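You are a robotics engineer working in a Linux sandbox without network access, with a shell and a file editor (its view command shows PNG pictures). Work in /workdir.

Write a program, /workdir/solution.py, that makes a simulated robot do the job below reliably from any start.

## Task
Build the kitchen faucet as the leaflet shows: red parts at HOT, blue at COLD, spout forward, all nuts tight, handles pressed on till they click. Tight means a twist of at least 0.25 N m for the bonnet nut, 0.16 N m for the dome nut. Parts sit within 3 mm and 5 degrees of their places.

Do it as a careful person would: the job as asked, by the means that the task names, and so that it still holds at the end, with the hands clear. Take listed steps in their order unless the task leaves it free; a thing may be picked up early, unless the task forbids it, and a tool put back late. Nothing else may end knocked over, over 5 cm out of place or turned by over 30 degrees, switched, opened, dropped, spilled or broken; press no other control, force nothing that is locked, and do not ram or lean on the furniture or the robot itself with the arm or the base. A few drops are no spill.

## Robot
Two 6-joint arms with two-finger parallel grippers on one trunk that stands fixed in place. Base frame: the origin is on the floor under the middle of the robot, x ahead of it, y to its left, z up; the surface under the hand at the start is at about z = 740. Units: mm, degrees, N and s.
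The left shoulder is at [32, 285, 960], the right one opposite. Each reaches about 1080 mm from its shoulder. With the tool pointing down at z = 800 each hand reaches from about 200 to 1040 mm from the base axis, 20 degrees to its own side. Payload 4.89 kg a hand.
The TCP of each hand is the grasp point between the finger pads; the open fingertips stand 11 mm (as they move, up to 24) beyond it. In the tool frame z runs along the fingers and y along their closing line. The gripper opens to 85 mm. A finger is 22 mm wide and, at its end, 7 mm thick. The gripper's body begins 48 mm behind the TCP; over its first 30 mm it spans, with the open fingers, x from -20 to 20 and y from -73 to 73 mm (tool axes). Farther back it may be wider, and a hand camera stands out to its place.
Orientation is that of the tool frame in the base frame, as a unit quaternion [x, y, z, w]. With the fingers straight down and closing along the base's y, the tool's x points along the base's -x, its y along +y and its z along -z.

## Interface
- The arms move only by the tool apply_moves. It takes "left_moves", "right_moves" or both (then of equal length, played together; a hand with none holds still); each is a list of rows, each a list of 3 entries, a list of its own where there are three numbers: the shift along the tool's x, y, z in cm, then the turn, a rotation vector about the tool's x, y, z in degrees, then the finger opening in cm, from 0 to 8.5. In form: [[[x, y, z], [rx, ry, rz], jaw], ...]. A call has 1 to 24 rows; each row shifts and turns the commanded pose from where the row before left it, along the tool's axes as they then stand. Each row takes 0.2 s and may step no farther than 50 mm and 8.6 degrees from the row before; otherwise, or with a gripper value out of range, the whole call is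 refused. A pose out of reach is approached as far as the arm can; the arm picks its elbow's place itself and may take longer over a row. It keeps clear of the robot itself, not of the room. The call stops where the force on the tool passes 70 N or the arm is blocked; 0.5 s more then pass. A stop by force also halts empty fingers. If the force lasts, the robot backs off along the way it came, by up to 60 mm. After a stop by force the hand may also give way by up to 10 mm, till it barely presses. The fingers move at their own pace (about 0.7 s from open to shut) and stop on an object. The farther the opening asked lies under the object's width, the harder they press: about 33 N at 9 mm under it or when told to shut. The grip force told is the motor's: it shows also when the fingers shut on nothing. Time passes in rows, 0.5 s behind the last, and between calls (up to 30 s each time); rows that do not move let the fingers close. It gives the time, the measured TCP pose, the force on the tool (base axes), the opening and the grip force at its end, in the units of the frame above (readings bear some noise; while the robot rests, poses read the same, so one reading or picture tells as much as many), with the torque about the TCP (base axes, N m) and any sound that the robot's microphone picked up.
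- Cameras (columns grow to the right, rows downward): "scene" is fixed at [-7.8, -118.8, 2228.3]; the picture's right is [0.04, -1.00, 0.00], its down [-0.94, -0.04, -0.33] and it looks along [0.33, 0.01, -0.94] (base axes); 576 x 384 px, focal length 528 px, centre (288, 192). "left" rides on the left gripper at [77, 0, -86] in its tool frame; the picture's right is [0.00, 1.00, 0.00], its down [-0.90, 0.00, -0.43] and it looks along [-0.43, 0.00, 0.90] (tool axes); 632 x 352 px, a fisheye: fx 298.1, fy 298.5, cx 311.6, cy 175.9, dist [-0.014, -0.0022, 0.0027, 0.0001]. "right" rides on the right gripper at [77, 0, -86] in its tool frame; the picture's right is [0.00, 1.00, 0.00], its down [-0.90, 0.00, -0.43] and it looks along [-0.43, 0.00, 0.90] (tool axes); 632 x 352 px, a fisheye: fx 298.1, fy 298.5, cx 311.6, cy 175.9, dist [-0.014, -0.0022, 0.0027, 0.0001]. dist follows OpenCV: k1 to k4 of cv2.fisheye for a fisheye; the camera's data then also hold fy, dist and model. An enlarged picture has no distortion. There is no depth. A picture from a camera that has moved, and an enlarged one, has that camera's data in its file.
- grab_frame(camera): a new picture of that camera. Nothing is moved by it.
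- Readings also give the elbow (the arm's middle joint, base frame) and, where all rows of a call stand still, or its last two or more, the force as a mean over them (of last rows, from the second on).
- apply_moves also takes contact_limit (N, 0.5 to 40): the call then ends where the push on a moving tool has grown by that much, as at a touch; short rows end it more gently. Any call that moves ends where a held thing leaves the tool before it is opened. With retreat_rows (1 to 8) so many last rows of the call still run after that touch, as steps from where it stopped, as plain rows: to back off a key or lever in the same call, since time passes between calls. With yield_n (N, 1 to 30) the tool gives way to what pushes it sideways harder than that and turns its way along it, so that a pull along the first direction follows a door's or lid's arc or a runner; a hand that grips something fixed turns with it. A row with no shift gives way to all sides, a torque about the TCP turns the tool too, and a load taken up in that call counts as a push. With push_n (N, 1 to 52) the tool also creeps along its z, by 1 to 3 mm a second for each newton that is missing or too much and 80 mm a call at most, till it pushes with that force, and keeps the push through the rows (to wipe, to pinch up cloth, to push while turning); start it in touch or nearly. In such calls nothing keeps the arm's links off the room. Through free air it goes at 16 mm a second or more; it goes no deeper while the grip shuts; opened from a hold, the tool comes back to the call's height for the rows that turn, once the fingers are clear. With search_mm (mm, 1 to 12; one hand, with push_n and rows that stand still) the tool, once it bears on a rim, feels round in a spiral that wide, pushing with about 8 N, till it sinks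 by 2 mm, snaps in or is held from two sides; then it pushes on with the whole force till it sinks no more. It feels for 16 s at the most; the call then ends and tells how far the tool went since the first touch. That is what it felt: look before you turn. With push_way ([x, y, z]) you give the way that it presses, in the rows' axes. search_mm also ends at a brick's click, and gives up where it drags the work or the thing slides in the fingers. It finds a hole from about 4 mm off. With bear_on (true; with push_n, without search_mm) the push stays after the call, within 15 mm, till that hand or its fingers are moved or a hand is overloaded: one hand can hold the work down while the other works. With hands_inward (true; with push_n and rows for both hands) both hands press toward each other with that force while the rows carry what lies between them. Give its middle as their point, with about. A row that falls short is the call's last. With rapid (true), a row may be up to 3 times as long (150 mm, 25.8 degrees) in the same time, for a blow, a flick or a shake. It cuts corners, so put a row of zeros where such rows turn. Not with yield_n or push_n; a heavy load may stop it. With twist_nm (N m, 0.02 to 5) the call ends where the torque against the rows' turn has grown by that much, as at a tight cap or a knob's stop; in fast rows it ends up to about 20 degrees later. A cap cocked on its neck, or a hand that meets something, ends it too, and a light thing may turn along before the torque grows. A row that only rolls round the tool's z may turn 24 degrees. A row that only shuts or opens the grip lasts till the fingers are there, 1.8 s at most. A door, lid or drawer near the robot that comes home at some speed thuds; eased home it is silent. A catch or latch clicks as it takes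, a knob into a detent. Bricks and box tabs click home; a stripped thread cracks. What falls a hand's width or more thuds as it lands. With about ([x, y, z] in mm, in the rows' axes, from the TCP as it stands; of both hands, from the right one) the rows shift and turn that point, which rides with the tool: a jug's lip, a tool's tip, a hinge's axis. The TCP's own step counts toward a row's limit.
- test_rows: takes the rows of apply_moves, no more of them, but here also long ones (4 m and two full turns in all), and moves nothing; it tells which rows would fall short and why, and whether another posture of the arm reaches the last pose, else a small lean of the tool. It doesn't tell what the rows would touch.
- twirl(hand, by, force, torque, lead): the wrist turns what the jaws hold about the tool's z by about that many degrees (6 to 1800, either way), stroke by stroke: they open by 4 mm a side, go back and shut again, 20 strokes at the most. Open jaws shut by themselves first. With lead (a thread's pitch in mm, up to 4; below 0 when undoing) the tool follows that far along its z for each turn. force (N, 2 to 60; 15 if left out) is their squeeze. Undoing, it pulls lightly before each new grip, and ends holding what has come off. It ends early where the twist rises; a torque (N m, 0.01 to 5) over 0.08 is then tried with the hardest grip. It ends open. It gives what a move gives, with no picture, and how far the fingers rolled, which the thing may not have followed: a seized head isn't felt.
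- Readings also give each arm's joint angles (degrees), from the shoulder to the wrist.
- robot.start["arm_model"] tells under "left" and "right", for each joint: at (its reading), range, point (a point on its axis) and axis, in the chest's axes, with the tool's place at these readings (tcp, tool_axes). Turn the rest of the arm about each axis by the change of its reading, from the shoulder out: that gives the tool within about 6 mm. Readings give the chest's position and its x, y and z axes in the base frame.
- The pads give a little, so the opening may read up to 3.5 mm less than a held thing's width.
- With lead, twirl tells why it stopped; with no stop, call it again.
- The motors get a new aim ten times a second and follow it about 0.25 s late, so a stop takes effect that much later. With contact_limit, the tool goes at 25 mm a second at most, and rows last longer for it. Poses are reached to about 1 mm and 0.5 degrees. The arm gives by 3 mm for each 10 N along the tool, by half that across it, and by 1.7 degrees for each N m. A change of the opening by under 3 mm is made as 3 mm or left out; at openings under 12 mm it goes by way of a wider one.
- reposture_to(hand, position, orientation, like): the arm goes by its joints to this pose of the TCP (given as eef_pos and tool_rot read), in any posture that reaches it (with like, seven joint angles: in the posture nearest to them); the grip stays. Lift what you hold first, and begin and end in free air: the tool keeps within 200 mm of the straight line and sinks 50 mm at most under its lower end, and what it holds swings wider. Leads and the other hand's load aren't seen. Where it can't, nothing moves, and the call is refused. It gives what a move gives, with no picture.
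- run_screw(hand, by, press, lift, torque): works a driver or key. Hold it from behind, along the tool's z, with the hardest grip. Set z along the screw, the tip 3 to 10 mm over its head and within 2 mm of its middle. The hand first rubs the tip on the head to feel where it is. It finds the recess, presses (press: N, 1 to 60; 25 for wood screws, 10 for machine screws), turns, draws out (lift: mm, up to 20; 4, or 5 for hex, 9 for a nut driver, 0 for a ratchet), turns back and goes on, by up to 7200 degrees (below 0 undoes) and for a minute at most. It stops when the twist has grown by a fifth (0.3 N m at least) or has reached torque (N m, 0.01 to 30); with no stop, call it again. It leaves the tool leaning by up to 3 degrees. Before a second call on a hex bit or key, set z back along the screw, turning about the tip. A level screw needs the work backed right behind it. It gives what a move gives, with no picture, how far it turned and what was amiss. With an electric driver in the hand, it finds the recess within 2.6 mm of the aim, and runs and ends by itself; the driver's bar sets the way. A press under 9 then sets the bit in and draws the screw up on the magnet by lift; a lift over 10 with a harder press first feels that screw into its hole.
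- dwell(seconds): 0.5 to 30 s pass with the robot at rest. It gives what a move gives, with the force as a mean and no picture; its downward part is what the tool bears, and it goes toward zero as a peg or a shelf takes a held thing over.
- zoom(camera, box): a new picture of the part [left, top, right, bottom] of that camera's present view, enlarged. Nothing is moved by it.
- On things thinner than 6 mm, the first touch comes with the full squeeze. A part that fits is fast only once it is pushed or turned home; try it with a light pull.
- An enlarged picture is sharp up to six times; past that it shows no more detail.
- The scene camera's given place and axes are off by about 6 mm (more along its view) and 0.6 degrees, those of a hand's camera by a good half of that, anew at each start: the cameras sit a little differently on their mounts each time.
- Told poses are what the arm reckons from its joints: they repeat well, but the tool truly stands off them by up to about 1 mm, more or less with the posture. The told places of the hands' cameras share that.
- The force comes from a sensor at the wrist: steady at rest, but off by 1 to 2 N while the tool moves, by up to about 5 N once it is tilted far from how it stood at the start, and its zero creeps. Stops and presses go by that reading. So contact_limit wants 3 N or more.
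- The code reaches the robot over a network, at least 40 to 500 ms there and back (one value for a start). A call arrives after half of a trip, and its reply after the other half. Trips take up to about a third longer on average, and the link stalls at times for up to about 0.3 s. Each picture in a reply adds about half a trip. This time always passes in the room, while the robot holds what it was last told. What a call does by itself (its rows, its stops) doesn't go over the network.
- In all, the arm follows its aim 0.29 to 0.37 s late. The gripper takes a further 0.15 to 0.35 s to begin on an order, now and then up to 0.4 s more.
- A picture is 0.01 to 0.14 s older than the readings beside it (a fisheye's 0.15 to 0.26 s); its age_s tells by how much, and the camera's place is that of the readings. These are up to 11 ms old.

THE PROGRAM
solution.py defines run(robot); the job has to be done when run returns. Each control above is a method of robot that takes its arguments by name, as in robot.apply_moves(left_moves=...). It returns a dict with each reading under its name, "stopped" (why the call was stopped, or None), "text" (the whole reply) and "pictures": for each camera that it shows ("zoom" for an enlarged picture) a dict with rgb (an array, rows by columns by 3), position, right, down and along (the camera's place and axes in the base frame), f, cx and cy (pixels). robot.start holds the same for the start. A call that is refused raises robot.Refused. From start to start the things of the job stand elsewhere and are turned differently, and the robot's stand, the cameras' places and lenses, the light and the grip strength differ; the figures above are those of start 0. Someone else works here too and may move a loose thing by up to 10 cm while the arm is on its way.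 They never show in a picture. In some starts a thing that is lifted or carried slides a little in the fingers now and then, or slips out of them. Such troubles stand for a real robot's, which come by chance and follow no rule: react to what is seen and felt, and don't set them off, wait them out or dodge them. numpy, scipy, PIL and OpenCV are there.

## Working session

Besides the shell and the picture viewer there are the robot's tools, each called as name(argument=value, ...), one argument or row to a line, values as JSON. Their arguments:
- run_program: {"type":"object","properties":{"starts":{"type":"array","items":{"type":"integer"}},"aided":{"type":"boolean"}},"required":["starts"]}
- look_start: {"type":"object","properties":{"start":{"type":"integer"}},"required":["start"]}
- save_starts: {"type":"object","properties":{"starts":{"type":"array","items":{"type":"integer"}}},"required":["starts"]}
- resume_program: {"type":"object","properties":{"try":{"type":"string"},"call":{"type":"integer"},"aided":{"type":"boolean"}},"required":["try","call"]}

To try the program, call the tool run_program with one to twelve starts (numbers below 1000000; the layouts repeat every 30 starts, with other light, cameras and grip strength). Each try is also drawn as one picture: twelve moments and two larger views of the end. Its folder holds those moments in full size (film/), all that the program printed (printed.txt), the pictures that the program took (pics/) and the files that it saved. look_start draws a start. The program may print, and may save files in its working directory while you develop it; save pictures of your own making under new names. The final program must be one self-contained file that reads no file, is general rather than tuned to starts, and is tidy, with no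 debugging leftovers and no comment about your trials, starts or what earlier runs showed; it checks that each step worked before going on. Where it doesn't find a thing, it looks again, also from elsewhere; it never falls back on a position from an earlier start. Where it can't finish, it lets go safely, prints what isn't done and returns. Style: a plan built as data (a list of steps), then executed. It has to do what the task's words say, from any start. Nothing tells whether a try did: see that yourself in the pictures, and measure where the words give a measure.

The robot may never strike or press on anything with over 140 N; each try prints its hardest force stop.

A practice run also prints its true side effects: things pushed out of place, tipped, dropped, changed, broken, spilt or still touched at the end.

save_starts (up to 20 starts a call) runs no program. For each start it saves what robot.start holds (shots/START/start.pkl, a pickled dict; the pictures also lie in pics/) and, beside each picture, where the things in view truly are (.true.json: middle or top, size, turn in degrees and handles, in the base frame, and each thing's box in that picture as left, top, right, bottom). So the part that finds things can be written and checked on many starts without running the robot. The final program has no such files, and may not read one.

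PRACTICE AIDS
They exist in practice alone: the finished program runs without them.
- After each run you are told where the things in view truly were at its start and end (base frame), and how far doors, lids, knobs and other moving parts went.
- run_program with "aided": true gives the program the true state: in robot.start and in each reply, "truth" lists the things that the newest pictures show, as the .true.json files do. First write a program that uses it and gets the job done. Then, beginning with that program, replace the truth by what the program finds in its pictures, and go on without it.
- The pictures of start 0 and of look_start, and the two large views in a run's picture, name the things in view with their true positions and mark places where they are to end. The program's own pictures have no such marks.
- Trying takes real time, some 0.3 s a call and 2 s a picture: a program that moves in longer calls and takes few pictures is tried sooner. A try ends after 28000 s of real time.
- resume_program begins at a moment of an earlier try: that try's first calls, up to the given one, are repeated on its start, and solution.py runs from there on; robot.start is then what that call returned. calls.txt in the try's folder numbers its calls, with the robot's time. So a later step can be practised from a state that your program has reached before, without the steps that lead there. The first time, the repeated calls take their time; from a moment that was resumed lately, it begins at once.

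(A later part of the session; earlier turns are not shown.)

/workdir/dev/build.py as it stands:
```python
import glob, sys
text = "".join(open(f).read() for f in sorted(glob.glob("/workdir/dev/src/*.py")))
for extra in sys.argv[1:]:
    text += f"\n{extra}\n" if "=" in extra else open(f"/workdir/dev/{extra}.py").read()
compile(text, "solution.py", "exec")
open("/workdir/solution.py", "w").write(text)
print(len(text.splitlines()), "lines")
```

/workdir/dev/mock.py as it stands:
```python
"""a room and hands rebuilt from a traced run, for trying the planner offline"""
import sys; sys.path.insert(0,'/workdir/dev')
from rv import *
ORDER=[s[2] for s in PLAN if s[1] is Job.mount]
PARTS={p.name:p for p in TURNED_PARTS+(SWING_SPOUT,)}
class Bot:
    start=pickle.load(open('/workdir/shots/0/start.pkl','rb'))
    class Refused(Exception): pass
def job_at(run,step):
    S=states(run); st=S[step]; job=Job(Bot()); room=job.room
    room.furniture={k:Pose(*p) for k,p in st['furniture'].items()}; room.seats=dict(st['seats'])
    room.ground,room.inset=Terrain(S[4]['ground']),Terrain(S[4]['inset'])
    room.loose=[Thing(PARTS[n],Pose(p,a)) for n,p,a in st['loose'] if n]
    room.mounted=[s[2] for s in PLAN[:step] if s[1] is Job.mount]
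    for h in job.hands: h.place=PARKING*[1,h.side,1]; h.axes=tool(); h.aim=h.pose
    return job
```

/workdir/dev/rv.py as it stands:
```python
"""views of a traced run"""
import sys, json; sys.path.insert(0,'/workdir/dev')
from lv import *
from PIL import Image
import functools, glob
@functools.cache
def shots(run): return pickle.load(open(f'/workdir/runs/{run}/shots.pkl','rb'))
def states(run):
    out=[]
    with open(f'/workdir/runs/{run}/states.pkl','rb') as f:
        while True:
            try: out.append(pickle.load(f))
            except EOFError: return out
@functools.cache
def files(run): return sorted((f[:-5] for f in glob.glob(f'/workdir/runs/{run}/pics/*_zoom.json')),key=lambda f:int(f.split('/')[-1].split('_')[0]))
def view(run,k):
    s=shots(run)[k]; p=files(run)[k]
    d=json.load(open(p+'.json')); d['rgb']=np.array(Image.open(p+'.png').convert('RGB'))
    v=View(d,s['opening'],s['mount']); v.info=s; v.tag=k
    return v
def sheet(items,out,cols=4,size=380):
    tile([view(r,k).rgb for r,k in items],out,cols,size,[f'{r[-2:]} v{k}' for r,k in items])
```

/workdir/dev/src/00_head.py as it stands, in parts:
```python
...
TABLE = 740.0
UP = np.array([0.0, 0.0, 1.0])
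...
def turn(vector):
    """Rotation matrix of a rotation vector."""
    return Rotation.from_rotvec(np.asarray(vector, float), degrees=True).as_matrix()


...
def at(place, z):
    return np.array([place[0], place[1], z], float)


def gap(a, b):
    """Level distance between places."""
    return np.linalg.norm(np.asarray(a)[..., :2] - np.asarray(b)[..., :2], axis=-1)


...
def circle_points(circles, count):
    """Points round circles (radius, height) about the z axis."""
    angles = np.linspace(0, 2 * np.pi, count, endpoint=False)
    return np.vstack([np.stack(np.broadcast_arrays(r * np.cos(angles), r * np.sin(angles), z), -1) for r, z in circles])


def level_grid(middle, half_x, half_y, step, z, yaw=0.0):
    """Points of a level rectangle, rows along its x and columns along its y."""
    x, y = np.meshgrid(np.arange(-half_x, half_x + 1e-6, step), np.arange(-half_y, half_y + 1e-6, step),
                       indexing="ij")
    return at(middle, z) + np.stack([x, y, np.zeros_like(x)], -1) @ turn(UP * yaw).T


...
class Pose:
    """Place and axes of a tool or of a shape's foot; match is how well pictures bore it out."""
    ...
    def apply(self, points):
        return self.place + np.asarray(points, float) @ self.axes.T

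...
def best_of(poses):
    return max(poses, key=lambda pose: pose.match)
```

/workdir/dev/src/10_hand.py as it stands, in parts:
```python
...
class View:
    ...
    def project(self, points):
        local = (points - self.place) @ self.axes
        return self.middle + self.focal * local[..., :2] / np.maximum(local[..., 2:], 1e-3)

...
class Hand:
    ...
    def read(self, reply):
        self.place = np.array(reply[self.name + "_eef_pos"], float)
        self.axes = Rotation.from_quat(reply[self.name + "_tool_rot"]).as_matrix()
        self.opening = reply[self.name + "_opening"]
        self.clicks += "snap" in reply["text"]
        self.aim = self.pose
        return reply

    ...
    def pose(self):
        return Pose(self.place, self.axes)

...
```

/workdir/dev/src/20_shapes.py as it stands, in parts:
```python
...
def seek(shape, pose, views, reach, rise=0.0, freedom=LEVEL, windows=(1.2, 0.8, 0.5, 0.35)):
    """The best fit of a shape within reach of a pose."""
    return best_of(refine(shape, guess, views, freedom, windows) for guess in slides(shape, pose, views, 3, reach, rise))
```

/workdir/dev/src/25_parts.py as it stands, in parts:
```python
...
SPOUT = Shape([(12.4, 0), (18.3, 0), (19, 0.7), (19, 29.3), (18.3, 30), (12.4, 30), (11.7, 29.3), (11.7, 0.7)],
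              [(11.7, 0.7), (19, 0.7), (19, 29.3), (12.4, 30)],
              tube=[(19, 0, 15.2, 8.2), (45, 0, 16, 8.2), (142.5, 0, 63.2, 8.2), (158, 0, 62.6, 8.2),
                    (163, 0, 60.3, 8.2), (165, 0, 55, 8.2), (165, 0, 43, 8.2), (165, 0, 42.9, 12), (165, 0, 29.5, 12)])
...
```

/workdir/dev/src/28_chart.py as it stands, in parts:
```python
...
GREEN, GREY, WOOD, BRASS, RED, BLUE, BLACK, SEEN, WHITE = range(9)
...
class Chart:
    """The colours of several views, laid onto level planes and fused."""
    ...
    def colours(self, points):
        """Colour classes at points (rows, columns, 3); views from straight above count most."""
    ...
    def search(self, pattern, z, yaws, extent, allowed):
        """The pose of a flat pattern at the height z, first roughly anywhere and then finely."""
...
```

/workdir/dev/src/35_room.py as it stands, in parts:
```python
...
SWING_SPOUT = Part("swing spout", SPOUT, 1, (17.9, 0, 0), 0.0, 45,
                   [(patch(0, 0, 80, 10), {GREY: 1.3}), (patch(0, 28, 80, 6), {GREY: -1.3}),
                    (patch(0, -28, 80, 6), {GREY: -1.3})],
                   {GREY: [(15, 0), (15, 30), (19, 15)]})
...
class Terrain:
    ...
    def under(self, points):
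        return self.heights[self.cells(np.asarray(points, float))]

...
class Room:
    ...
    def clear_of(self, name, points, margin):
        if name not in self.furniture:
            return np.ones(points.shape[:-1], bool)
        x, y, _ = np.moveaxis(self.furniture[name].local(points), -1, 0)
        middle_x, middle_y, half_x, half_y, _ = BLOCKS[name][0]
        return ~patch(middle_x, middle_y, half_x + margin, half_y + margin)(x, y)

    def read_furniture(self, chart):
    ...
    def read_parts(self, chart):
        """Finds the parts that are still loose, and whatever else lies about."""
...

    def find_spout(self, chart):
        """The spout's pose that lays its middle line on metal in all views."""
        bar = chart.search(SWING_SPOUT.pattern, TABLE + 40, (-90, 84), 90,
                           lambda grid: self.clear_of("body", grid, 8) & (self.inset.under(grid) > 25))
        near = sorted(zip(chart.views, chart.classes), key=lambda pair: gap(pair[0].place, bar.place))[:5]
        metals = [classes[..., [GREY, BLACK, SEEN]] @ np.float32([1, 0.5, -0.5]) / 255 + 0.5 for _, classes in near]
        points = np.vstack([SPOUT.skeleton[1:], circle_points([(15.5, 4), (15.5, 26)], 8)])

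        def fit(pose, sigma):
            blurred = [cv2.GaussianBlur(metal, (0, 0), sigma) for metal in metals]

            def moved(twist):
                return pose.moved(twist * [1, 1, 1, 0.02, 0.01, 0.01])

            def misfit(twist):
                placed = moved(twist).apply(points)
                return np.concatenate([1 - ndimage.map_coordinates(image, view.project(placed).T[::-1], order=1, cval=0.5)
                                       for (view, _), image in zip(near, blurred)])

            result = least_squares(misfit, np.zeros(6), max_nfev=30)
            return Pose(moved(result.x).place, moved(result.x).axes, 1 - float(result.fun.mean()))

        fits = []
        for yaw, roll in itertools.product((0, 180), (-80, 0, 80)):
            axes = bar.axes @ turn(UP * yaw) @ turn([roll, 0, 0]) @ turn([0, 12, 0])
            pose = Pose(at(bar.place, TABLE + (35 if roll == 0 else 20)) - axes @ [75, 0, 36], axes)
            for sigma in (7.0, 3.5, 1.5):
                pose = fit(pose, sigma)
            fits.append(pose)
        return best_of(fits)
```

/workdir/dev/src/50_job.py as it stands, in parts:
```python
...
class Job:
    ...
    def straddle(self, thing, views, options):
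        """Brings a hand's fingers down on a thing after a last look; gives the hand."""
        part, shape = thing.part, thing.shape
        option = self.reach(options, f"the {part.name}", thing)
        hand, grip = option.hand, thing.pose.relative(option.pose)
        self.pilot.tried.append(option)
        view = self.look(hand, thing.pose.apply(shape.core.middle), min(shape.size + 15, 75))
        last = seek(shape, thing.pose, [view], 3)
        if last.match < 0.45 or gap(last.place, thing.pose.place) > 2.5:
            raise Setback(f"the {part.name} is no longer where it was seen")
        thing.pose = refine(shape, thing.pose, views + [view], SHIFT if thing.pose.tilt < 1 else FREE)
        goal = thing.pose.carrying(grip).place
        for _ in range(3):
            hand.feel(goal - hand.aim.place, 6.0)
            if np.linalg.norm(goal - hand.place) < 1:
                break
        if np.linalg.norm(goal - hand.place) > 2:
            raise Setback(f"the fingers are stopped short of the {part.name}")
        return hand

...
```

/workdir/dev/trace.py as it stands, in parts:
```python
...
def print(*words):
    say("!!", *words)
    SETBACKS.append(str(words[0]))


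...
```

```bash
cd /workdir; cp -r dev/src /tmp/src_bak6; python3 - <<'EOF'
import sys; sys.path.insert(0,'dev'); from edit import sub
s=open('dev/src/35_room.py').read()
a=s.index('    def find_spout(self, chart):')
s=s[:a]+'''    def find_spout(self, chart):
        """The spout's pose, sought along the likeliest bars of metal."""
        def allowed(grid):
            fresh = np.all([gap(grid, bar.place) > 90 for bar in bars], 0)
            return fresh & self.clear_of("body", grid, 8) & (self.inset.under(grid) > 25)

        bars, poses = [], [Pose(np.zeros(3))]
        while len(bars) < 3 and best_of(poses).match < 0.65:
            bars.append(chart.search(SWING_SPOUT.pattern, TABLE + 40, (-90, 84), 90, allowed))
            poses += [pose for pose in spouts_along(bars[-1], chart)
                      if np.linalg.norm(pose.apply(SPOUT.middle) - bars[-1].place) < 70]
        return best_of(poses)


def spouts_along(bar, chart):
    """Poses of the spout, upright or on its side, that lay its middle line on metal in the views near a bar."""
    near = sorted(zip(chart.views, chart.classes), key=lambda pair: gap(pair[0].place, bar.place))[:5]
    metals = [classes[..., [GREY, BLACK, SEEN]] @ np.float32([1, 0.5, -0.5]) / 255 + 0.5 for _, classes in near]
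    points = np.vstack([SPOUT.skeleton[1:], circle_points([(15.5, 4), (15.5, 26)], 8)])

    def fit(pose, sigma):
        blurred = [cv2.GaussianBlur(metal, (0, 0), sigma) for metal in metals]

        def moved(twist):
            return pose.moved(twist * [1, 1, 1, 0.02, 0.01, 0.01])

        def misfit(twist):
            placed = moved(twist).apply(points)
            return np.concatenate([1 - ndimage.map_coordinates(image, view.project(placed).T[::-1], order=1, cval=0.5)
                                   for (view, _), image in zip(near, blurred)])

        result = least_squares(misfit, np.zeros(6), max_nfev=30)
        return Pose(moved(result.x).place, moved(result.x).axes, 1 - float(result.fun.mean()))

    for yaw, roll in itertools.product((0, 180), (-80, 0, 80)):
        axes = bar.axes @ turn(UP * yaw) @ turn([roll, 0, 0]) @ turn([0, 12, 0])
        start = Pose(at(bar.place, TABLE + (35 if roll == 0 else 20)) - axes @ [75, 0, 36], axes)
        yield functools.reduce(fit, (7.0, 3.5, 1.5), start)
'''
open('dev/src/35_room.py','w').write(s)
sub('50_job.py',('''        last = seek(shape, thing.pose, [view], 3)
        if last.match < 0.45 or gap(last.place, thing.pose.place) > 2.5:''','''        last = seek(shape, thing.pose, [view], 3 + shape.blur)
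        if last.match < 0.45 or gap(last.place, thing.pose.place) > 2.5 + shape.blur:'''))
EOF
sed -i '/^grid=/,$d' dev/t_sp8.py; python3 dev/t_sp8.py 2>&1 | tail -12; cat dev/core.py
```

```text
[ 507.1 -369.4  759.1] [ 415.9 -371.2  761.2] 76 0.79
[0. 0. 0.] [82.5  0.  39.1] 0 0.0
[ 340.4 -385.3  748.3] [ 429.3 -373.4  765.5] 15 0.72
[ 339.1 -383.7  748.5] [ 428.6 -374.1  764.2] 18 0.73
[ 339.7 -382.3  749.5] [ 429.7 -374.6  762.9] 23 0.73
[ 506.5 -368.5  758.3] [ 415.4 -371.5  762.3] 68 0.79
[ 506.4 -366.5  753. ] [ 415.7 -372.2  761.5] 38 0.78
[ 507.1 -369.4  759.1] [ 415.9 -371.2  761.2] 76 0.79
[ 507.1 -369.4  759.1]
Pose(place=array([180., 540., 780.]), axes=array([[ 0.2,  1. ,  0. ],
       [-1. ,  0.2,  0. ],
       [ 0. ,  0. ,  1. ]]), match=0.5634540915489197)
import glob as _g
for _f in sorted(_g.glob('/workdir/dev/src/*.py')):
    exec(compile(open(_f).read(), _f, 'exec'))
import pickle
np.set_printoptions(precision=2, suppress=True, linewidth=200)
def truth(r,name):
    return [t for t in r['truth'] if t['name']==name]
def dump(views,name):
    pickle.dump(views,open(name,'wb'))
class Rec:
    """robot wrapper that remembers the truth it is told"""
    def __init__(s,robot):
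        s.r=robot; s.start=robot.start; s.Refused=robot.Refused; s.things={}; s.note(robot.start)
    def note(s,r):
        for t in r.get('truth') or []: s.things[(t['name'],tuple(t['centre']))]=t
        s.last=r
        return r
    def __getattr__(s,k):
        f=getattr(s.r,k)
        return lambda **kw: s.note(f(**kw))
def pack(log):
    for e in log:
        v=e['view']
        if isinstance(v.rgb,np.ndarray) and v.rgb.ndim==3: v.rgb=cv2.imencode('.png',v.rgb)[1].ravel()
        v.blurred={}
    return log
```

```bash
cd /workdir; python3 dev/build.py trace ATTEMPTS=4; cat dev/prep.py
```

```text
2013 lines
"""prep.py RUN STEP: writes resume.pkl, prints the call to resume from"""
import sys; sys.path.insert(0,'/workdir/dev')
from rv import *
st=states(sys.argv[1]); s=[x for x in st if x['step']==int(sys.argv[2])][0]; g=[x for x in st if x['step']==4][0]
s.update(ground=g['ground'],inset=g['inset']); pickle.dump(s,open('/workdir/dev/resume.pkl','wb')); print(s['title'],'call',s['call'])
```

run_program(
  starts=[74,75,76,77,78,79,99,126],
  aided=true,
)

```text
start 74: the program ran to its end; ended at 1368 s after 668 calls; force stops 0; side effects: none; picture: runs/026_start74/film.png
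truly, at the start (base frame, mm): faucet body middle [503.0, 16.0, 789.0], turned -77.0 degrees; seat washer middle [339.0, 17.0, 743.0], turned -178.0 degrees; hot cartridge middle [591.0, -262.0, 763.0], turned 89.0 degrees; valve cover middle [343.0, 209.0, 758.0], turned -37.0 degrees; seat washer middle [351.0, -245.0, 743.0], turned 79.0 degrees; cold cartridge middle [290.0, 417.0, 763.0], turned -128.0 degrees; valve cover middle [492.0, -225.0, 758.0], turned 87.0 degrees; slip ring middle [256.0, 53.0, 757.0], turned -94.0 degrees; swing spout middle [469.0, -460.0, 775.0], turned -78.0 degrees; slip ring middle [250.0, -17.0, 757.0], turned -94.0 degrees; bonnet nut middle [422.0, 231.0, 747.0], turned -155.0 degrees; hot handle middle [337.0, -318.0, 753.0], turned 47.0 degrees; bonnet nut middle [311.0, -157.0, 747.0], turned 167.0 degrees; cold handle middle [316.0, 325.0, 753.0], turned -90.0 degrees; dome nut middle [535.0, 317.0, 751.0], turned 50.0 degrees; spout rest middle [504.0, -430.0, 763.0], turned -122.0 degrees
truly, at the end (base frame, mm): faucet body middle [503.0, 16.0, 789.0], turned -77.0 degrees; seat washer middle [481.0, 113.0, 797.0], turned -177.0 degrees; hot cartridge middle [480.0, 114.0, 823.0], turned 131.0 degrees; valve cover middle [480.0, 113.0, 808.0], turned -24.0 degrees; seat washer middle [525.0, -82.0, 797.0], turned 80.0 degrees; cold cartridge middle [525.0, -82.0, 823.0], turned 172.0 degrees; valve cover middle [525.0, -82.0, 808.0], turned 130.0 degrees; slip ring middle [503.0, 16.0, 827.0], turned -136.0 degrees; swing spout middle [426.0, -2.0, 830.0], turned -77.0 degrees; slip ring middle [504.0, 16.0, 792.0], turned -71.0 degrees; bonnet nut middle [481.0, 113.0, 812.0], turned 177.0 degrees; hot handle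 middle [480.0, 114.0, 845.0], turned 90.0 degrees; bonnet nut middle [525.0, -82.0, 812.0], turned 157.0 degrees; cold handle middle [525.0, -82.0, 845.0], turned -137.0 degrees; dome nut middle [503.0, 16.0, 840.0], turned 22.0 degrees; spout rest middle [504.0, -430.0, 763.0], turned -122.0 degrees
0 setbacks; The faucet is built.; real 2002 cpu 84 MB 441

start 75: the program ran to its end; ended at 1558 s after 830 calls; force stops 0; side effects: none; picture: runs/026_start75/film.png
truly, at the start (base frame, mm): faucet body middle [515.0, 100.0, 789.0], turned -90.0 degrees; seat washer middle [468.0, 289.0, 743.0], turned -19.0 degrees; hot cartridge middle [317.0, -113.0, 763.0], turned 102.0 degrees; valve cover middle [553.0, 325.0, 758.0], turned 151.0 degrees; seat washer middle [395.0, 189.0, 743.0], turned 90.0 degrees; cold cartridge middle [402.0, 272.0, 763.0], turned 80.0 degrees; valve cover middle [554.0, -190.0, 758.0], turned 154.0 degrees; slip ring middle [328.0, 131.0, 757.0], turned -88.0 degrees; swing spout middle [496.0, -378.0, 766.0], turned -88.0 degrees; slip ring middle [331.0, 61.0, 757.0], turned -88.0 degrees; bonnet nut middle [457.0, 350.0, 747.0], turned 12.0 degrees; hot handle middle [310.0, -236.0, 753.0], turned 102.0 degrees; bonnet nut middle [448.0, -119.0, 747.0], turned -64.0 degrees; cold handle middle [379.0, 421.0, 753.0], turned -41.0 degrees; dome nut middle [520.0, 534.0, 751.0], turned -157.0 degrees; leaflet middle [781.0, 195.0, 873.0], turned -78.0 degrees
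truly, at the end (base frame, mm): faucet body middle [515.0, 100.0, 789.0], turned -90.0 degrees; seat washer middle [515.0, 0.0, 797.0], turned -55.0 degrees; hot cartridge middle [515.0, 200.0, 823.0], turned 146.0 degrees; valve cover middle [515.0, 200.0, 808.0], turned 166.0 degrees; seat washer middle [514.0, 200.0, 797.0], turned 90.0 degrees; cold cartridge middle [515.0, 0.0, 823.0], turned 52.0 degrees; valve cover middle [515.0, -1.0, 808.0], turned -146.0 degrees; slip ring middle [516.0, 100.0, 792.0], turned -85.0 degrees; swing spout middle [436.0, 99.0, 830.0], turned -89.0 degrees; slip ring middle [514.0, 100.0, 827.0], turned -119.0 degrees; bonnet nut middle [515.0, 200.0, 812.0], turned -11.0 degrees; hot handle middle [515.0, 200.0, 845.0], turned 147.0 degrees; bonnet nut middle [515.0, 0.0, 812.0], turned -61.0 degrees; cold handle middle [515.0, 0.0, 845.0], turned -101.0 degrees; dome nut middle [515.0, 100.0, 840.0], turned 162.0 degrees; spout rest middle [502.0, -285.0, 763.0], turned -90.0 degrees
2 setbacks; The faucet is built.; real 2201 cpu 119 MB 452

start 76: the program ran to its end; ended at 1468 s after 801 calls; force stops 0; side effects: none; picture: runs/026_start76/film.png
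truly, at the start (base frame, mm): faucet body middle [487.0, 33.0, 789.0], turned -95.0 degrees; seat washer middle [343.0, -9.0, 743.0], turned -111.0 degrees; hot cartridge middle [241.0, -195.0, 763.0], turned -119.0 degrees; valve cover middle [503.0, 311.0, 758.0], turned -42.0 degrees; seat washer middle [259.0, 202.0, 743.0], turned 147.0 degrees; cold cartridge middle [430.0, 381.0, 763.0], turned -162.0 degrees; valve cover middle [351.0, -197.0, 758.0], turned -155.0 degrees; slip ring middle [265.0, 57.0, 757.0], turned -89.0 degrees; swing spout middle [454.0, -330.0, 766.0], turned 14.0 degrees; slip ring middle [267.0, -13.0, 757.0], turned -89.0 degrees; bonnet nut middle [410.0, 289.0, 747.0], turned -64.0 degrees; hot handle middle [345.0, -279.0, 753.0], turned 149.0 degrees; bonnet nut middle [526.0, -180.0, 747.0], turned -119.0 degrees; cold handle middle [266.0, 382.0, 753.0], turned 91.0 degrees; dome nut middle [571.0, 421.0, 751.0], turned -54.0 degrees; leaflet middle [727.0, 109.0, 873.0], turned -89.0 degrees
truly, at the end (base frame, mm): faucet body middle [487.0, 33.0, 789.0], turned -95.0 degrees; seat washer middle [479.0, -66.0, 797.0], turned -110.0 degrees; hot cartridge middle [496.0, 132.0, 823.0], turned -109.0 degrees; valve cover middle [496.0, 131.0, 808.0], turned -91.0 degrees; seat washer middle [495.0, 133.0, 797.0], turned 151.0 degrees; cold cartridge middle [479.0, -67.0, 823.0], turned 149.0 degrees; valve cover middle [479.0, -66.0, 808.0], turned 51.0 degrees; slip ring middle [488.0, 32.0, 792.0], turned -76.0 degrees; swing spout middle [408.0, 38.0, 830.0], turned -94.0 degrees; slip ring middle [488.0, 32.0, 827.0], turned -95.0 degrees; bonnet nut middle [496.0, 132.0, 812.0], turned -86.0 degrees; hot handle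 middle [496.0, 132.0, 845.0], turned -170.0 degrees; bonnet nut middle [479.0, -67.0, 812.0], turned -117.0 degrees; cold handle middle [479.0, -67.0, 845.0], turned 33.0 degrees; dome nut middle [487.0, 33.0, 840.0], turned -103.0 degrees; spout rest middle [506.0, -346.0, 763.0], turned -64.0 degrees
1 setbacks; The faucet is built.; real 2137 cpu 102 MB 444

start 77: the program ran to its end; ended at 1680 s after 1015 calls; force stops 0; side effects: none; picture: runs/026_start77/film.png
truly, at the start (base frame, mm): faucet body middle [609.0, 54.0, 789.0], turned -78.0 degrees; seat washer middle [631.0, 289.0, 743.0], turned 90.0 degrees; hot cartridge middle [471.0, -34.0, 763.0], turned 92.0 degrees; valve cover middle [492.0, 424.0, 758.0], turned 125.0 degrees; seat washer middle [433.0, 27.0, 743.0], turned -137.0 degrees; cold cartridge middle [326.0, 418.0, 763.0], turned -49.0 degrees; valve cover middle [565.0, -430.0, 758.0], turned 89.0 degrees; slip ring middle [353.0, 26.0, 757.0], turned -97.0 degrees; swing spout middle [691.0, -311.0, 766.0], turned -112.0 degrees; slip ring middle [344.0, -44.0, 757.0], turned -97.0 degrees; bonnet nut middle [383.0, 164.0, 747.0], turned -179.0 degrees; hot handle middle [351.0, -239.0, 753.0], turned -101.0 degrees; bonnet nut middle [447.0, -162.0, 747.0], turned 166.0 degrees; cold handle middle [348.0, 278.0, 753.0], turned 97.0 degrees; dome nut middle [424.0, 315.0, 751.0], turned 1.0 degrees; spout rest middle [579.0, -336.0, 763.0], turned -88.0 degrees
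truly, at the end (base frame, mm): faucet body middle [609.0, 54.0, 789.0], turned -78.0 degrees; seat washer middle [630.0, -44.0, 797.0], turned 55.0 degrees; hot cartridge middle [589.0, 152.0, 823.0], turned 124.0 degrees; valve cover middle [590.0, 152.0, 808.0], turned 122.0 degrees; seat washer middle [589.0, 152.0, 797.0], turned -136.0 degrees; cold cartridge middle [630.0, -45.0, 823.0], turned -97.0 degrees; valve cover middle [630.0, -45.0, 808.0], turned 41.0 degrees; slip ring middle [353.0, 26.0, 757.0], turned -97.0 degrees; swing spout middle [691.0, -311.0, 766.0], turned -112.0 degrees; slip ring middle [344.0, -44.0, 757.0], turned -97.0 degrees; bonnet nut middle [589.0, 151.0, 812.0], turned -173.0 degrees; hot handle middle [589.0, 152.0, 845.0], turned -74.0 degrees; bonnet nut middle [630.0, -44.0, 812.0], turned 173.0 degrees; cold handle middle [295.0, 227.0, 753.0], turned 177.0 degrees; dome nut middle [424.0, 315.0, 751.0], turned 1.0 degrees; spout rest middle [579.0, -336.0, 763.0], turned -88.0 degrees
4 setbacks; Not done: mount the cold handle at COLD; press the cold hand; real 2216 cpu 400 MB 446

start 78: the program ran to its end; ended at 1634 s after 940 calls; force stops 0; side effects: none; picture: runs/026_start78/film.png
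truly, at the start (base frame, mm): faucet body middle [526.0, 146.0, 789.0], turned -85.0 degrees; seat washer middle [396.0, 389.0, 743.0], turned 80.0 degrees; hot cartridge middle [543.0, -242.0, 763.0], turned -48.0 degrees; valve cover middle [433.0, 455.0, 758.0], turned 95.0 degrees; seat washer middle [324.0, -6.0, 743.0], turned 3.0 degrees; cold cartridge middle [393.0, 139.0, 763.0], turned 143.0 degrees; valve cover middle [382.0, -4.0, 758.0], turned 170.0 degrees; slip ring middle [256.0, 145.0, 757.0], turned -96.0 degrees; swing spout middle [484.0, -405.0, 766.0], turned 127.0 degrees; slip ring middle [249.0, 76.0, 757.0], turned -96.0 degrees; bonnet nut middle [368.0, 375.0, 747.0], turned 161.0 degrees; hot handle middle [292.0, -140.0, 753.0], turned 120.0 degrees; bonnet nut middle [505.0, -131.0, 747.0], turned -11.0 degrees; cold handle middle [336.0, 305.0, 753.0], turned -4.0 degrees; dome nut middle [282.0, 474.0, 751.0], turned -59.0 degrees; leaflet middle [746.0, 143.0, 873.0], turned -91.0 degrees
truly, at the end (base frame, mm): faucet body middle [526.0, 146.0, 789.0], turned -85.0 degrees; seat washer middle [516.0, 246.0, 797.0], turned 62.0 degrees; hot cartridge middle [517.0, 246.0, 823.0], turned -12.0 degrees; valve cover middle [535.0, 47.0, 808.0], turned 40.0 degrees; seat washer middle [535.0, 46.0, 797.0], turned 29.0 degrees; cold cartridge middle [535.0, 47.0, 823.0], turned 135.0 degrees; valve cover middle [517.0, 246.0, 808.0], turned -110.0 degrees; slip ring middle [526.0, 146.0, 792.0], turned -80.0 degrees; swing spout middle [447.0, 139.0, 830.0], turned -85.0 degrees; slip ring middle [526.0, 146.0, 827.0], turned -115.0 degrees; bonnet nut middle [516.0, 246.0, 812.0], turned 131.0 degrees; hot handle middle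 [517.0, 246.0, 845.0], turned 140.0 degrees; bonnet nut middle [535.0, 47.0, 812.0], turned -3.0 degrees; cold handle middle [535.0, 47.0, 845.0], turned -30.0 degrees; dome nut middle [526.0, 146.0, 840.0], turned -123.0 degrees; spout rest middle [417.0, -320.0, 763.0], turned -88.0 degrees
2 setbacks; The faucet is built.; real 2299 cpu 137 MB 447

start 79: the program ran to its end; ended at 1401 s after 669 calls; force stops 0; side effects: none; picture: runs/026_start79/film.png
truly, at the start (base frame, mm): faucet body middle [541.0, 16.0, 789.0], turned -96.0 degrees; seat washer middle [381.0, 323.0, 743.0], turned -131.0 degrees; hot cartridge middle [447.0, -229.0, 763.0], turned -12.0 degrees; valve cover middle [489.0, 330.0, 758.0], turned 92.0 degrees; seat washer middle [397.0, -30.0, 743.0], turned 60.0 degrees; cold cartridge middle [566.0, 326.0, 763.0], turned -108.0 degrees; valve cover middle [559.0, -218.0, 758.0], turned -147.0 degrees; slip ring middle [305.0, 122.0, 757.0], turned -92.0 degrees; swing spout middle [625.0, -416.0, 775.0], turned 52.0 degrees; slip ring middle [302.0, 52.0, 757.0], turned -92.0 degrees; bonnet nut middle [391.0, 214.0, 747.0], turned -148.0 degrees; hot handle middle [320.0, -177.0, 753.0], turned 78.0 degrees; bonnet nut middle [409.0, -115.0, 747.0], turned 94.0 degrees; cold handle middle [423.0, 386.0, 753.0], turned 87.0 degrees; dome nut middle [638.0, 333.0, 751.0], turned 126.0 degrees; leaflet middle [795.0, -22.0, 873.0], turned -96.0 degrees
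truly, at the end (base frame, mm): faucet body middle [541.0, 16.0, 789.0], turned -96.0 degrees; seat washer middle [531.0, -84.0, 797.0], turned -163.0 degrees; hot cartridge middle [552.0, 115.0, 823.0], turned 11.0 degrees; valve cover middle [552.0, 115.0, 808.0], turned 56.0 degrees; seat washer middle [552.0, 115.0, 797.0], turned 68.0 degrees; cold cartridge middle [531.0, -84.0, 823.0], turned -143.0 degrees; valve cover middle [532.0, -83.0, 808.0], turned -142.0 degrees; slip ring middle [541.0, 15.0, 827.0], turned -96.0 degrees; swing spout middle [462.0, 24.0, 830.0], turned -96.0 degrees; slip ring middle [542.0, 15.0, 792.0], turned -84.0 degrees; bonnet nut middle [552.0, 115.0, 812.0], turned -163.0 degrees; hot handle middle [552.0, 115.0, 845.0], turned 86.0 degrees; bonnet nut middle [531.0, -84.0, 812.0], turned 97.0 degrees; cold handle middle [531.0, -84.0, 845.0], turned 37.0 degrees; dome nut middle [541.0, 16.0, 840.0], turned 96.0 degrees; spout rest middle [597.0, -360.0, 763.0], turned -62.0 degrees
0 setbacks; The faucet is built.; real 1997 cpu 72 MB 430

start 99: the program ran to its end; ended at 1389 s after 774 calls; force stops 0; side effects: none; picture: runs/026_start99/film.png
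truly, at the start (base frame, mm): faucet body middle [474.0, 16.0, 789.0], turned -92.0 degrees; seat washer middle [490.0, 333.0, 743.0], turned -170.0 degrees; hot cartridge middle [345.0, -60.0, 763.0], turned -168.0 degrees; valve cover middle [535.0, 243.0, 758.0], turned -124.0 degrees; seat washer middle [481.0, -187.0, 743.0], turned 8.0 degrees; cold cartridge middle [299.0, 374.0, 763.0], turned -105.0 degrees; valve cover middle [545.0, -279.0, 758.0], turned 65.0 degrees; slip ring middle [270.0, 142.0, 757.0], turned -90.0 degrees; swing spout middle [406.0, -369.0, 755.0], turned 137.0 degrees; slip ring middle [269.0, 72.0, 757.0], turned -90.0 degrees; bonnet nut middle [407.0, 289.0, 747.0], turned -112.0 degrees; hot handle middle [289.0, -245.0, 753.0], turned -83.0 degrees; bonnet nut middle [394.0, -217.0, 747.0], turned 150.0 degrees; cold handle middle [251.0, 309.0, 753.0], turned -119.0 degrees; dome nut middle [342.0, 454.0, 751.0], turned 163.0 degrees; leaflet middle [730.0, 72.0, 873.0], turned -85.0 degrees
truly, at the end (base frame, mm): faucet body middle [474.0, 16.0, 789.0], turned -92.0 degrees; seat washer middle [478.0, 116.0, 797.0], turned 150.0 degrees; hot cartridge middle [478.0, 115.0, 823.0], turned -155.0 degrees; valve cover middle [478.0, 115.0, 808.0], turned -142.0 degrees; seat washer middle [470.0, -84.0, 797.0], turned 30.0 degrees; cold cartridge middle [469.0, -84.0, 823.0], turned -158.0 degrees; valve cover middle [469.0, -84.0, 808.0], turned 108.0 degrees; slip ring middle [473.0, 16.0, 827.0], turned -124.0 degrees; swing spout middle [394.0, 22.0, 830.0], turned -94.0 degrees; slip ring middle [474.0, 15.0, 792.0], turned -74.0 degrees; bonnet nut middle [478.0, 116.0, 812.0], turned -133.0 degrees; hot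 handle middle [478.0, 115.0, 845.0], turned -55.0 degrees; bonnet nut middle [470.0, -84.0, 812.0], turned 154.0 degrees; cold handle middle [469.0, -84.0, 845.0], turned -152.0 degrees; dome nut middle [474.0, 16.0, 840.0], turned 109.0 degrees; spout rest middle [475.0, -410.0, 763.0], turned -80.0 degrees
0 setbacks; The faucet is built.; real 2121 cpu 112 MB 449

start 126: the program ran to its end; ended at 1847 s after 956 calls; force stops 0; side effects: none; picture: runs/026_start126/film.png
truly, at the start (base frame, mm): faucet body middle [735.0, 9.0, 789.0], turned -103.0 degrees; seat washer middle [529.0, -228.0, 743.0], turned -119.0 degrees; hot cartridge middle [842.0, -243.0, 763.0], turned -159.0 degrees; valve cover middle [710.0, 395.0, 758.0], turned 119.0 degrees; seat washer middle [752.0, -247.0, 743.0], turned -22.0 degrees; cold cartridge middle [544.0, 192.0, 763.0], turned -95.0 degrees; valve cover middle [767.0, -488.0, 758.0], turned 77.0 degrees; slip ring middle [555.0, 3.0, 757.0], turned -87.0 degrees; swing spout middle [860.0, -311.0, 755.0], turned 168.0 degrees; slip ring middle [559.0, -67.0, 757.0], turned -87.0 degrees; bonnet nut middle [701.0, 225.0, 747.0], turned -77.0 degrees; hot handle middle [606.0, -381.0, 753.0], turned -112.0 degrees; bonnet nut middle [603.0, -284.0, 747.0], turned -125.0 degrees; cold handle middle [602.0, 320.0, 753.0], turned -86.0 degrees; dome nut middle [777.0, 321.0, 751.0], turned -24.0 degrees; spout rest middle [805.0, -379.0, 763.0], turned -83.0 degrees
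truly, at the end (base frame, mm): faucet body middle [735.0, 9.0, 789.0], turned -103.0 degrees; seat washer middle [758.0, 106.0, 797.0], turned -91.0 degrees; hot cartridge middle [758.0, 106.0, 823.0], turned -127.0 degrees; valve cover middle [759.0, 106.0, 808.0], turned 91.0 degrees; seat washer middle [713.0, -88.0, 797.0], turned 1.0 degrees; cold cartridge middle [713.0, -89.0, 823.0], turned -108.0 degrees; valve cover middle [713.0, -89.0, 808.0], turned 68.0 degrees; slip ring middle [736.0, 8.0, 792.0], turned -85.0 degrees; swing spout middle [658.0, 26.0, 830.0], turned -102.0 degrees; slip ring middle [735.0, 9.0, 827.0], turned -102.0 degrees; bonnet nut middle [758.0, 106.0, 812.0], turned -98.0 degrees; hot handle middle [758.0, 106.0, 845.0], turned -85.0 degrees; bonnet nut middle [713.0, -89.0, 812.0], turned -114.0 degrees; cold handle middle [713.0, -89.0, 845.0], turned -114.0 degrees; dome nut middle [735.0, 9.0, 840.0], turned -40.0 degrees
1 setbacks; The faucet is built.; real 2497 cpu 150 MB 447
```

```bash
cd /workdir; grep -h '!!' runs/026_start*/log.txt | cut -c1-160; grep -v test: runs/026_start77/log.txt | sed -n '/mount the cold handle/,$p' | cut -c1-250 | head -70
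```

```text
[1362s c720] !! mount the swing spout at POST: the swing spout is not gripped straight
[1846s c956] !! The faucet is built.
[1368s c668] !! The faucet is built.
[754s c381] !! mount the hot handle at HOT: the hot handle is no longer where it was seen
[1092s c605] !! mount the swing spout at POST: the swing spout slipped out of the right hand
[1558s c830] !! The faucet is built.
[527s c283] !! mount the bonnet nut at COLD: the bonnet nut slipped out of the right hand
[1467s c801] !! The faucet is built.
[734s c445] !! mount the cold handle at COLD: the cold handle slipped out of the left hand
[1029s c632] !! mount the cold handle at COLD: no cold handle is found
[1337s c818] !! mount the cold handle at COLD: no cold handle is found
[1666s c1010] !! mount the cold handle at COLD: no cold handle is found
[1680s c1015] !! Not done: mount the cold handle at COLD; press the cold handle at COLD; mount the slip ring at POST; clear the way for the spout; mount the swi
[965s c567] !! mount the swing spout at POST: the swing spout slipped out of the right hand
[1069s c635] !! mount the swing spout at POST: the swing spout is no longer where it was seen
[1634s c940] !! The faucet is built.
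[1401s c669] !! The faucet is built.
[1389s c774] !! The faucet is built.
[704s c427] == mount the cold handle at COLD
[717s c435]    fit [347.9 277.5 740. ] tilt 0.0 m 0.84 v127,128 
[717s c435]   inspect [347.9 277.5 740. ] tilt 0.0 m 0.84 true [348.0, 278.0, 753.0] tilt 0 
[725s c438]    last [347.9 277.  740. ] tilt 0.0 m 0.86 moved 0.5 v129 
[730s c441]   straddle left [347.9 277.2 740.2] tilt 0.0 m 0.81 tool [347.5 276.9 769.5] yaw -15 tilt 0 jaw 59 v129 
[732s c443]   grasp open 44.5 held [-0.2 -0.7 29.1] m 0.72 slant 0 able ['left', 'right'] 
[734s c445]    stop: apply_moves stopped in row 6 (left hand): the held thing left the tool; the commanded pose is now the measured one
[734s c445] !! mount the cold handle at COLD: the cold handle slipped out of the left hand
[783s c489]   chart body[608.  52.]1.21 board[348. -10.]0.88 rest[ 578. -336.]0.88 leaflet[764. 126.]1.13 | swing_spout[ 769. -340.]0.80 slip_ring[352.  26.]1.00 slip_ring[344. -44.]0.99 dome_nut[424. 316.]0.99 
[794s c495]    sits? [626.  -43.1 828.8] tilt 0.0 m 0.00 raw 0.27 v143,144 
[794s c495]    sits? [626.3 -43.  831. ] tilt 2.5 m 0.00 raw 0.29 v143,144 
[798s c501]    fit [626.2 -43.3 828. ] tilt 0.0 m 0.00 v145,146 
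[798s c501]   inspect [626.2 -43.3 828. ] tilt 0.0 m 0.00 true [295.0, 227.0, 753.0] tilt 180 
[798s c501]   sits False true [295.0, 227.0, 753.0] tilt 180 
[813s c508]    fit [375.5 239.9 744.6] tilt 0.0 m 0.00 v147,148 
[813s c508]   inspect [375.5 239.9 744.6] tilt 0.0 m 0.00 true [295.0, 227.0, 753.0] tilt 180 
[857s c545]   chart body[608.  52.]1.18 board[348. -10.]0.84 rest[ 580. -336.]0.81 leaflet[766. 126.]1.11 | swing_spout[ 769. -341.]0.78 slip_ring[352.  26.]0.97 slip_ring[344. -44.]0.95 dome_nut[424. 316.]0.98 
[872s c552]    fit [376.1 245.1 737.1] tilt 0.0 m 0.00 v161,162 
[872s c552]   inspect [376.1 245.1 737.1] tilt 0.0 m 0.00 true [295.0, 227.0, 753.0] tilt 180 
[881s c558]    fit [583.  143.3 786.3] tilt 12.4 m 0.41 v163,164 
[881s c558]   inspect [583.  143.3 786.3] tilt 12.4 m 0.00 true [295.0, 227.0, 753.0] tilt 180 (cpu 18)
[904s c564]    fit [598.4  47.5 791.7] tilt 0.0 m 0.00 v165,166 
[904s c564]   inspect [598.4  47.5 791.7] tilt 0.0 m 0.00 true [295.0, 227.0, 753.0] tilt 180 (cpu 18)
[926s c570]    fit [622.1 -53.3 784.1] tilt 0.0 m 0.00 v167,168 
[926s c570]   inspect [622.1 -53.3 784.1] tilt 0.0 m 0.00 true [295.0, 227.0, 753.0] tilt 180 (cpu 19)
[987s c607]   chart body[608.  54.]1.20 board[348. -10.]0.88 rest[ 578. -336.]0.86 leaflet[764. 126.]1.14 | swing_spout[ 769. -340.]0.79 slip_ring[352.  26.]1.00 slip_ring[344. -44.]0.99 dome_nut[424. 316.]0.99 
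[1002s c614]    fit [376.8 247.3 741.9] tilt 0.0 m 0.00 v181,182 
[1002s c614]   inspect [376.8 247.3 741.9] tilt 0.0 m 0.00 true [295.0, 227.0, 753.0] tilt 180 
[1011s c620]    fit [346.9 -48.  748.6] tilt 0.0 m 0.00 v183,184 
[1011s c620]   inspect [346.9 -48.  748.6] tilt 0.0 m 0.00 true [295.0, 227.0, 753.0] tilt 180 
[1019s c626]    fit [356.2  22.6 748. ] tilt 0.0 m 0.00 v185,186 
[1019s c626]   inspect [356.2  22.6 748. ] tilt 0.0 m 0.00 true [295.0, 227.0, 753.0] tilt 180 
[1029s c632]    fit [428.6 311.8 732.2] tilt 0.0 m 0.00 v187,188 
[1029s c632]   inspect [428.6 311.8 732.2] tilt 0.0 m 0.00 true [295.0, 227.0, 753.0] tilt 180 
[1029s c632] !! mount the cold handle at COLD: no cold handle is found
[1080s c675]   chart body[608.  52.]1.21 board[348. -10.]0.86 rest[ 580. -336.]0.85 leaflet[764. 126.]1.13 | swing_spout[ 770. -340.]0.80 slip_ring[344. -44.]1.00 slip_ring[352.  24.]0.99 dome_nut[424. 316.]0.99 
[1091s c681]    sits? [626.  -43.1 831.1] tilt 0.0 m 0.00 raw 0.26 v201,202 
[1091s c681]    sits? [626.3 -43.1 830.7] tilt 2.8 m 0.00 raw 0.29 v201,202 
[1095s c687]    fit [626.3 -43.1 825.7] tilt 0.0 m 0.00 v203,204 
[1095s c687]   inspect [626.3 -43.1 825.7] tilt 0.0 m 0.00 true [295.0, 227.0, 753.0] tilt 180 
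[1095s c687]   sits False true [295.0, 227.0, 753.0] tilt 180 
[1112s c694]    fit [375.5 240.  743.5] tilt 0.0 m 0.00 v205,206 
[1112s c694]   inspect [375.5 240.  743.5] tilt 0.0 m 0.00 true [295.0, 227.0, 753.0] tilt 180 
[1157s c731]   chart body[608.  52.]1.18 board[348. -10.]0.83 rest[ 580. -338.]0.81 leaflet[766. 126.]1.12 | swing_spout[ 769. -342.]0.78 slip_ring[344. -44.]0.99 slip_ring[352.  26.]0.99 dome_nut[424. 316.]0.98 
[1173s c738]    fit [382.3 249.3 745.4] tilt 0.0 m 0.00 v219,220 
[1173s c738]   inspect [382.3 249.3 745.4] tilt 0.0 m 0.00 true [295.0, 227.0, 753.0] tilt 180 
[1183s c744]    fit [580.7 141.4 784.5] tilt 0.0 m 0.00 v221,222 
[1183s c744]   inspect [580.7 141.4 784.5] tilt 0.0 m 0.00 true [295.0, 227.0, 753.0] tilt 180 (cpu 20)
[1208s c750]    fit [598.4  47.3 791.4] tilt 0.0 m 0.00 v223,224 
[1208s c750]   inspect [598.4  47.3 791.4] tilt 0.0 m 0.00 true [295.0, 227.0, 753.0] tilt 180 (cpu 19)
[1231s c756]    fit [622.  -53.8 779.7] tilt 0.0 m 0.00 v225,226 
[1231s c756]   inspect [622.  -53.8 779.7] tilt 0.0 m 0.00 true [295.0, 227.0, 753.0] tilt 180 (cpu 19)
[1293s c793]   chart body[608.  54.]1.19 board[348. -10.]0.87 rest[ 580. -336.]0.86 leaflet[764. 126.]1.14 | swing_spout[ 769. -340.]0.79 slip_ring[352.  26.]1.00 slip_ring[344. -44.]0.98 dome_nut[424. 316.]0.99 
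[1309s c800]    fit [376.2 245.8 737.2] tilt 0.0 m 0.00 v239,240 
[1309s c800]   inspect [376.2 245.8 737.2] tilt 0.0 m 0.00 true [295.0, 227.0, 753.0] tilt 180 
[1318s c806]    fit [346.3 -49.1 744.4] tilt 0.0 m 0.00 v241,242 
[1318s c806]   inspect [346.3 -49.1 744.4] tilt 0.0 m 0.00 true [295.0, 227.0, 753.0] tilt 180 
[1327s c812]    fit [355.9  22.6 748.8] tilt 0.0 m 0.00 v243,244 
[1327s c812]   inspect [355.9  22.6 748.8] tilt 0.0 m 0.00 true [295.0, 227.0, 753.0] tilt 180 
[1337s c818]    fit [428.4 311.8 732.4] tilt 0.0 m 0.00 v245,246 
[1337s c818]   inspect [428.4 311.8 732.4] tilt 0.0 m 0.00 true [295.0, 227.0, 753.0] tilt 180 
[1337s c818] !! mount the cold handle at COLD: no cold handle is found
[1386s c860]   chart body[608.  52.]1.20 board[348. -10.]0.84 rest[ 580. -336.]0.83 leaflet[766. 126.]1.13 | swing_spout[ 770. -339.]0.77 slip_ring[352.  26.]0.98 slip_ring[344. -44.]0.96 dome_nut[424. 316.]0.98 
[1397s c866]    sits? [626.  -45.3 830.6] tilt 0.0 m 0.00 raw 0.29 v259,260 
[1397s c866]    sits? [626.2 -45.1 830.5] tilt 2.7 m 0.00 raw 0.31 v259,260 
[1402s c872]    fit [625.7 -45.4 831.1] tilt 0.0 m 0.00 v261,262 
[1402s c872]   inspect [625.7 -45.4 831.1] tilt 0.0 m 0.00 true [295.0, 227.0, 753.0] tilt 180 
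[1402s c872]   sits False true [295.0, 227.0, 753.0] tilt 180 
[1419s c879]    fit [369.3 240.2 744.1] tilt 0.0 m 0.00 v263,264 
[1419s c879]   inspect [369.3 240.2 744.1] tilt 0.0 m 0.00 true [295.0, 227.0, 753.0] tilt 180 
```

```bash
cd /workdir; cat > dev/t_ch.py <<'EOF'
"""t_ch.py RUN CALL STEP: the chart of the survey that ended at a call"""
import sys; sys.path.insert(0,'/workdir/dev')
from mock import *
np.set_printoptions(precision=1,suppress=True,linewidth=200)
def survey_at(run,call):
    S=shots(run); ks=[k for k,s in enumerate(S) if s['call']<=call][-12:]
    return ks,Chart([view(run,k) for k in ks])
if __name__=='__main__':
    run,call,step=sys.argv[1],int(sys.argv[2]),int(sys.argv[3])
    ks,C=survey_at(run,call); j=job_at(run,step); j.room.read_furniture(C); j.room.read_parts(C)
    print(ks,[(t.part and t.part.name,t.pose.place) for t in j.room.loose])
    grid=level_grid([600,0],500,720,2.0,TABLE+6)
    col=C.colours(grid)
    img=np.dstack([col[...,GREY],col[...,GREEN],col[...,BLACK]+0.5*col[...,WOOD]+col[...,BLUE]])
    img=(np.clip(img,0,1)*255).astype(np.uint8)
    ok=(j.room.inset.under(grid)>14).astype(np.uint8)
    img[cv2.morphologyEx(ok,cv2.MORPH_GRADIENT,np.ones((3,3)))>0]=255
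    top=img[::-1,::-1]
    p=np.array([float(a) for a in sys.argv[4:7]])
    V=sorted(C.views,key=lambda v:gap(v.place,p))[:3]
    crops=[cv2.resize(cv2.getRectSubPix(v.rgb,(160,160),tuple(map(float,v.project(p)))),(240,240)) for v in V]
    Image.fromarray(np.vstack([top[:,:720],np.hstack(crops)])).save('/tmp/ch.png')
EOF
python3 dev/t_ch.py 026_start77 489 16 295 227 753
```

```text
[131, 132, 133, 134, 135, 136, 137, 138, 139, 140, 141, 142] [('swing spout', array([ 769.4, -340.2,  750.8])), ('slip ring', array([352.,  26., 755.])), ('slip ring', array([344., -44., 755.])), ('dome nut', array([424., 316., 740.]))]
```

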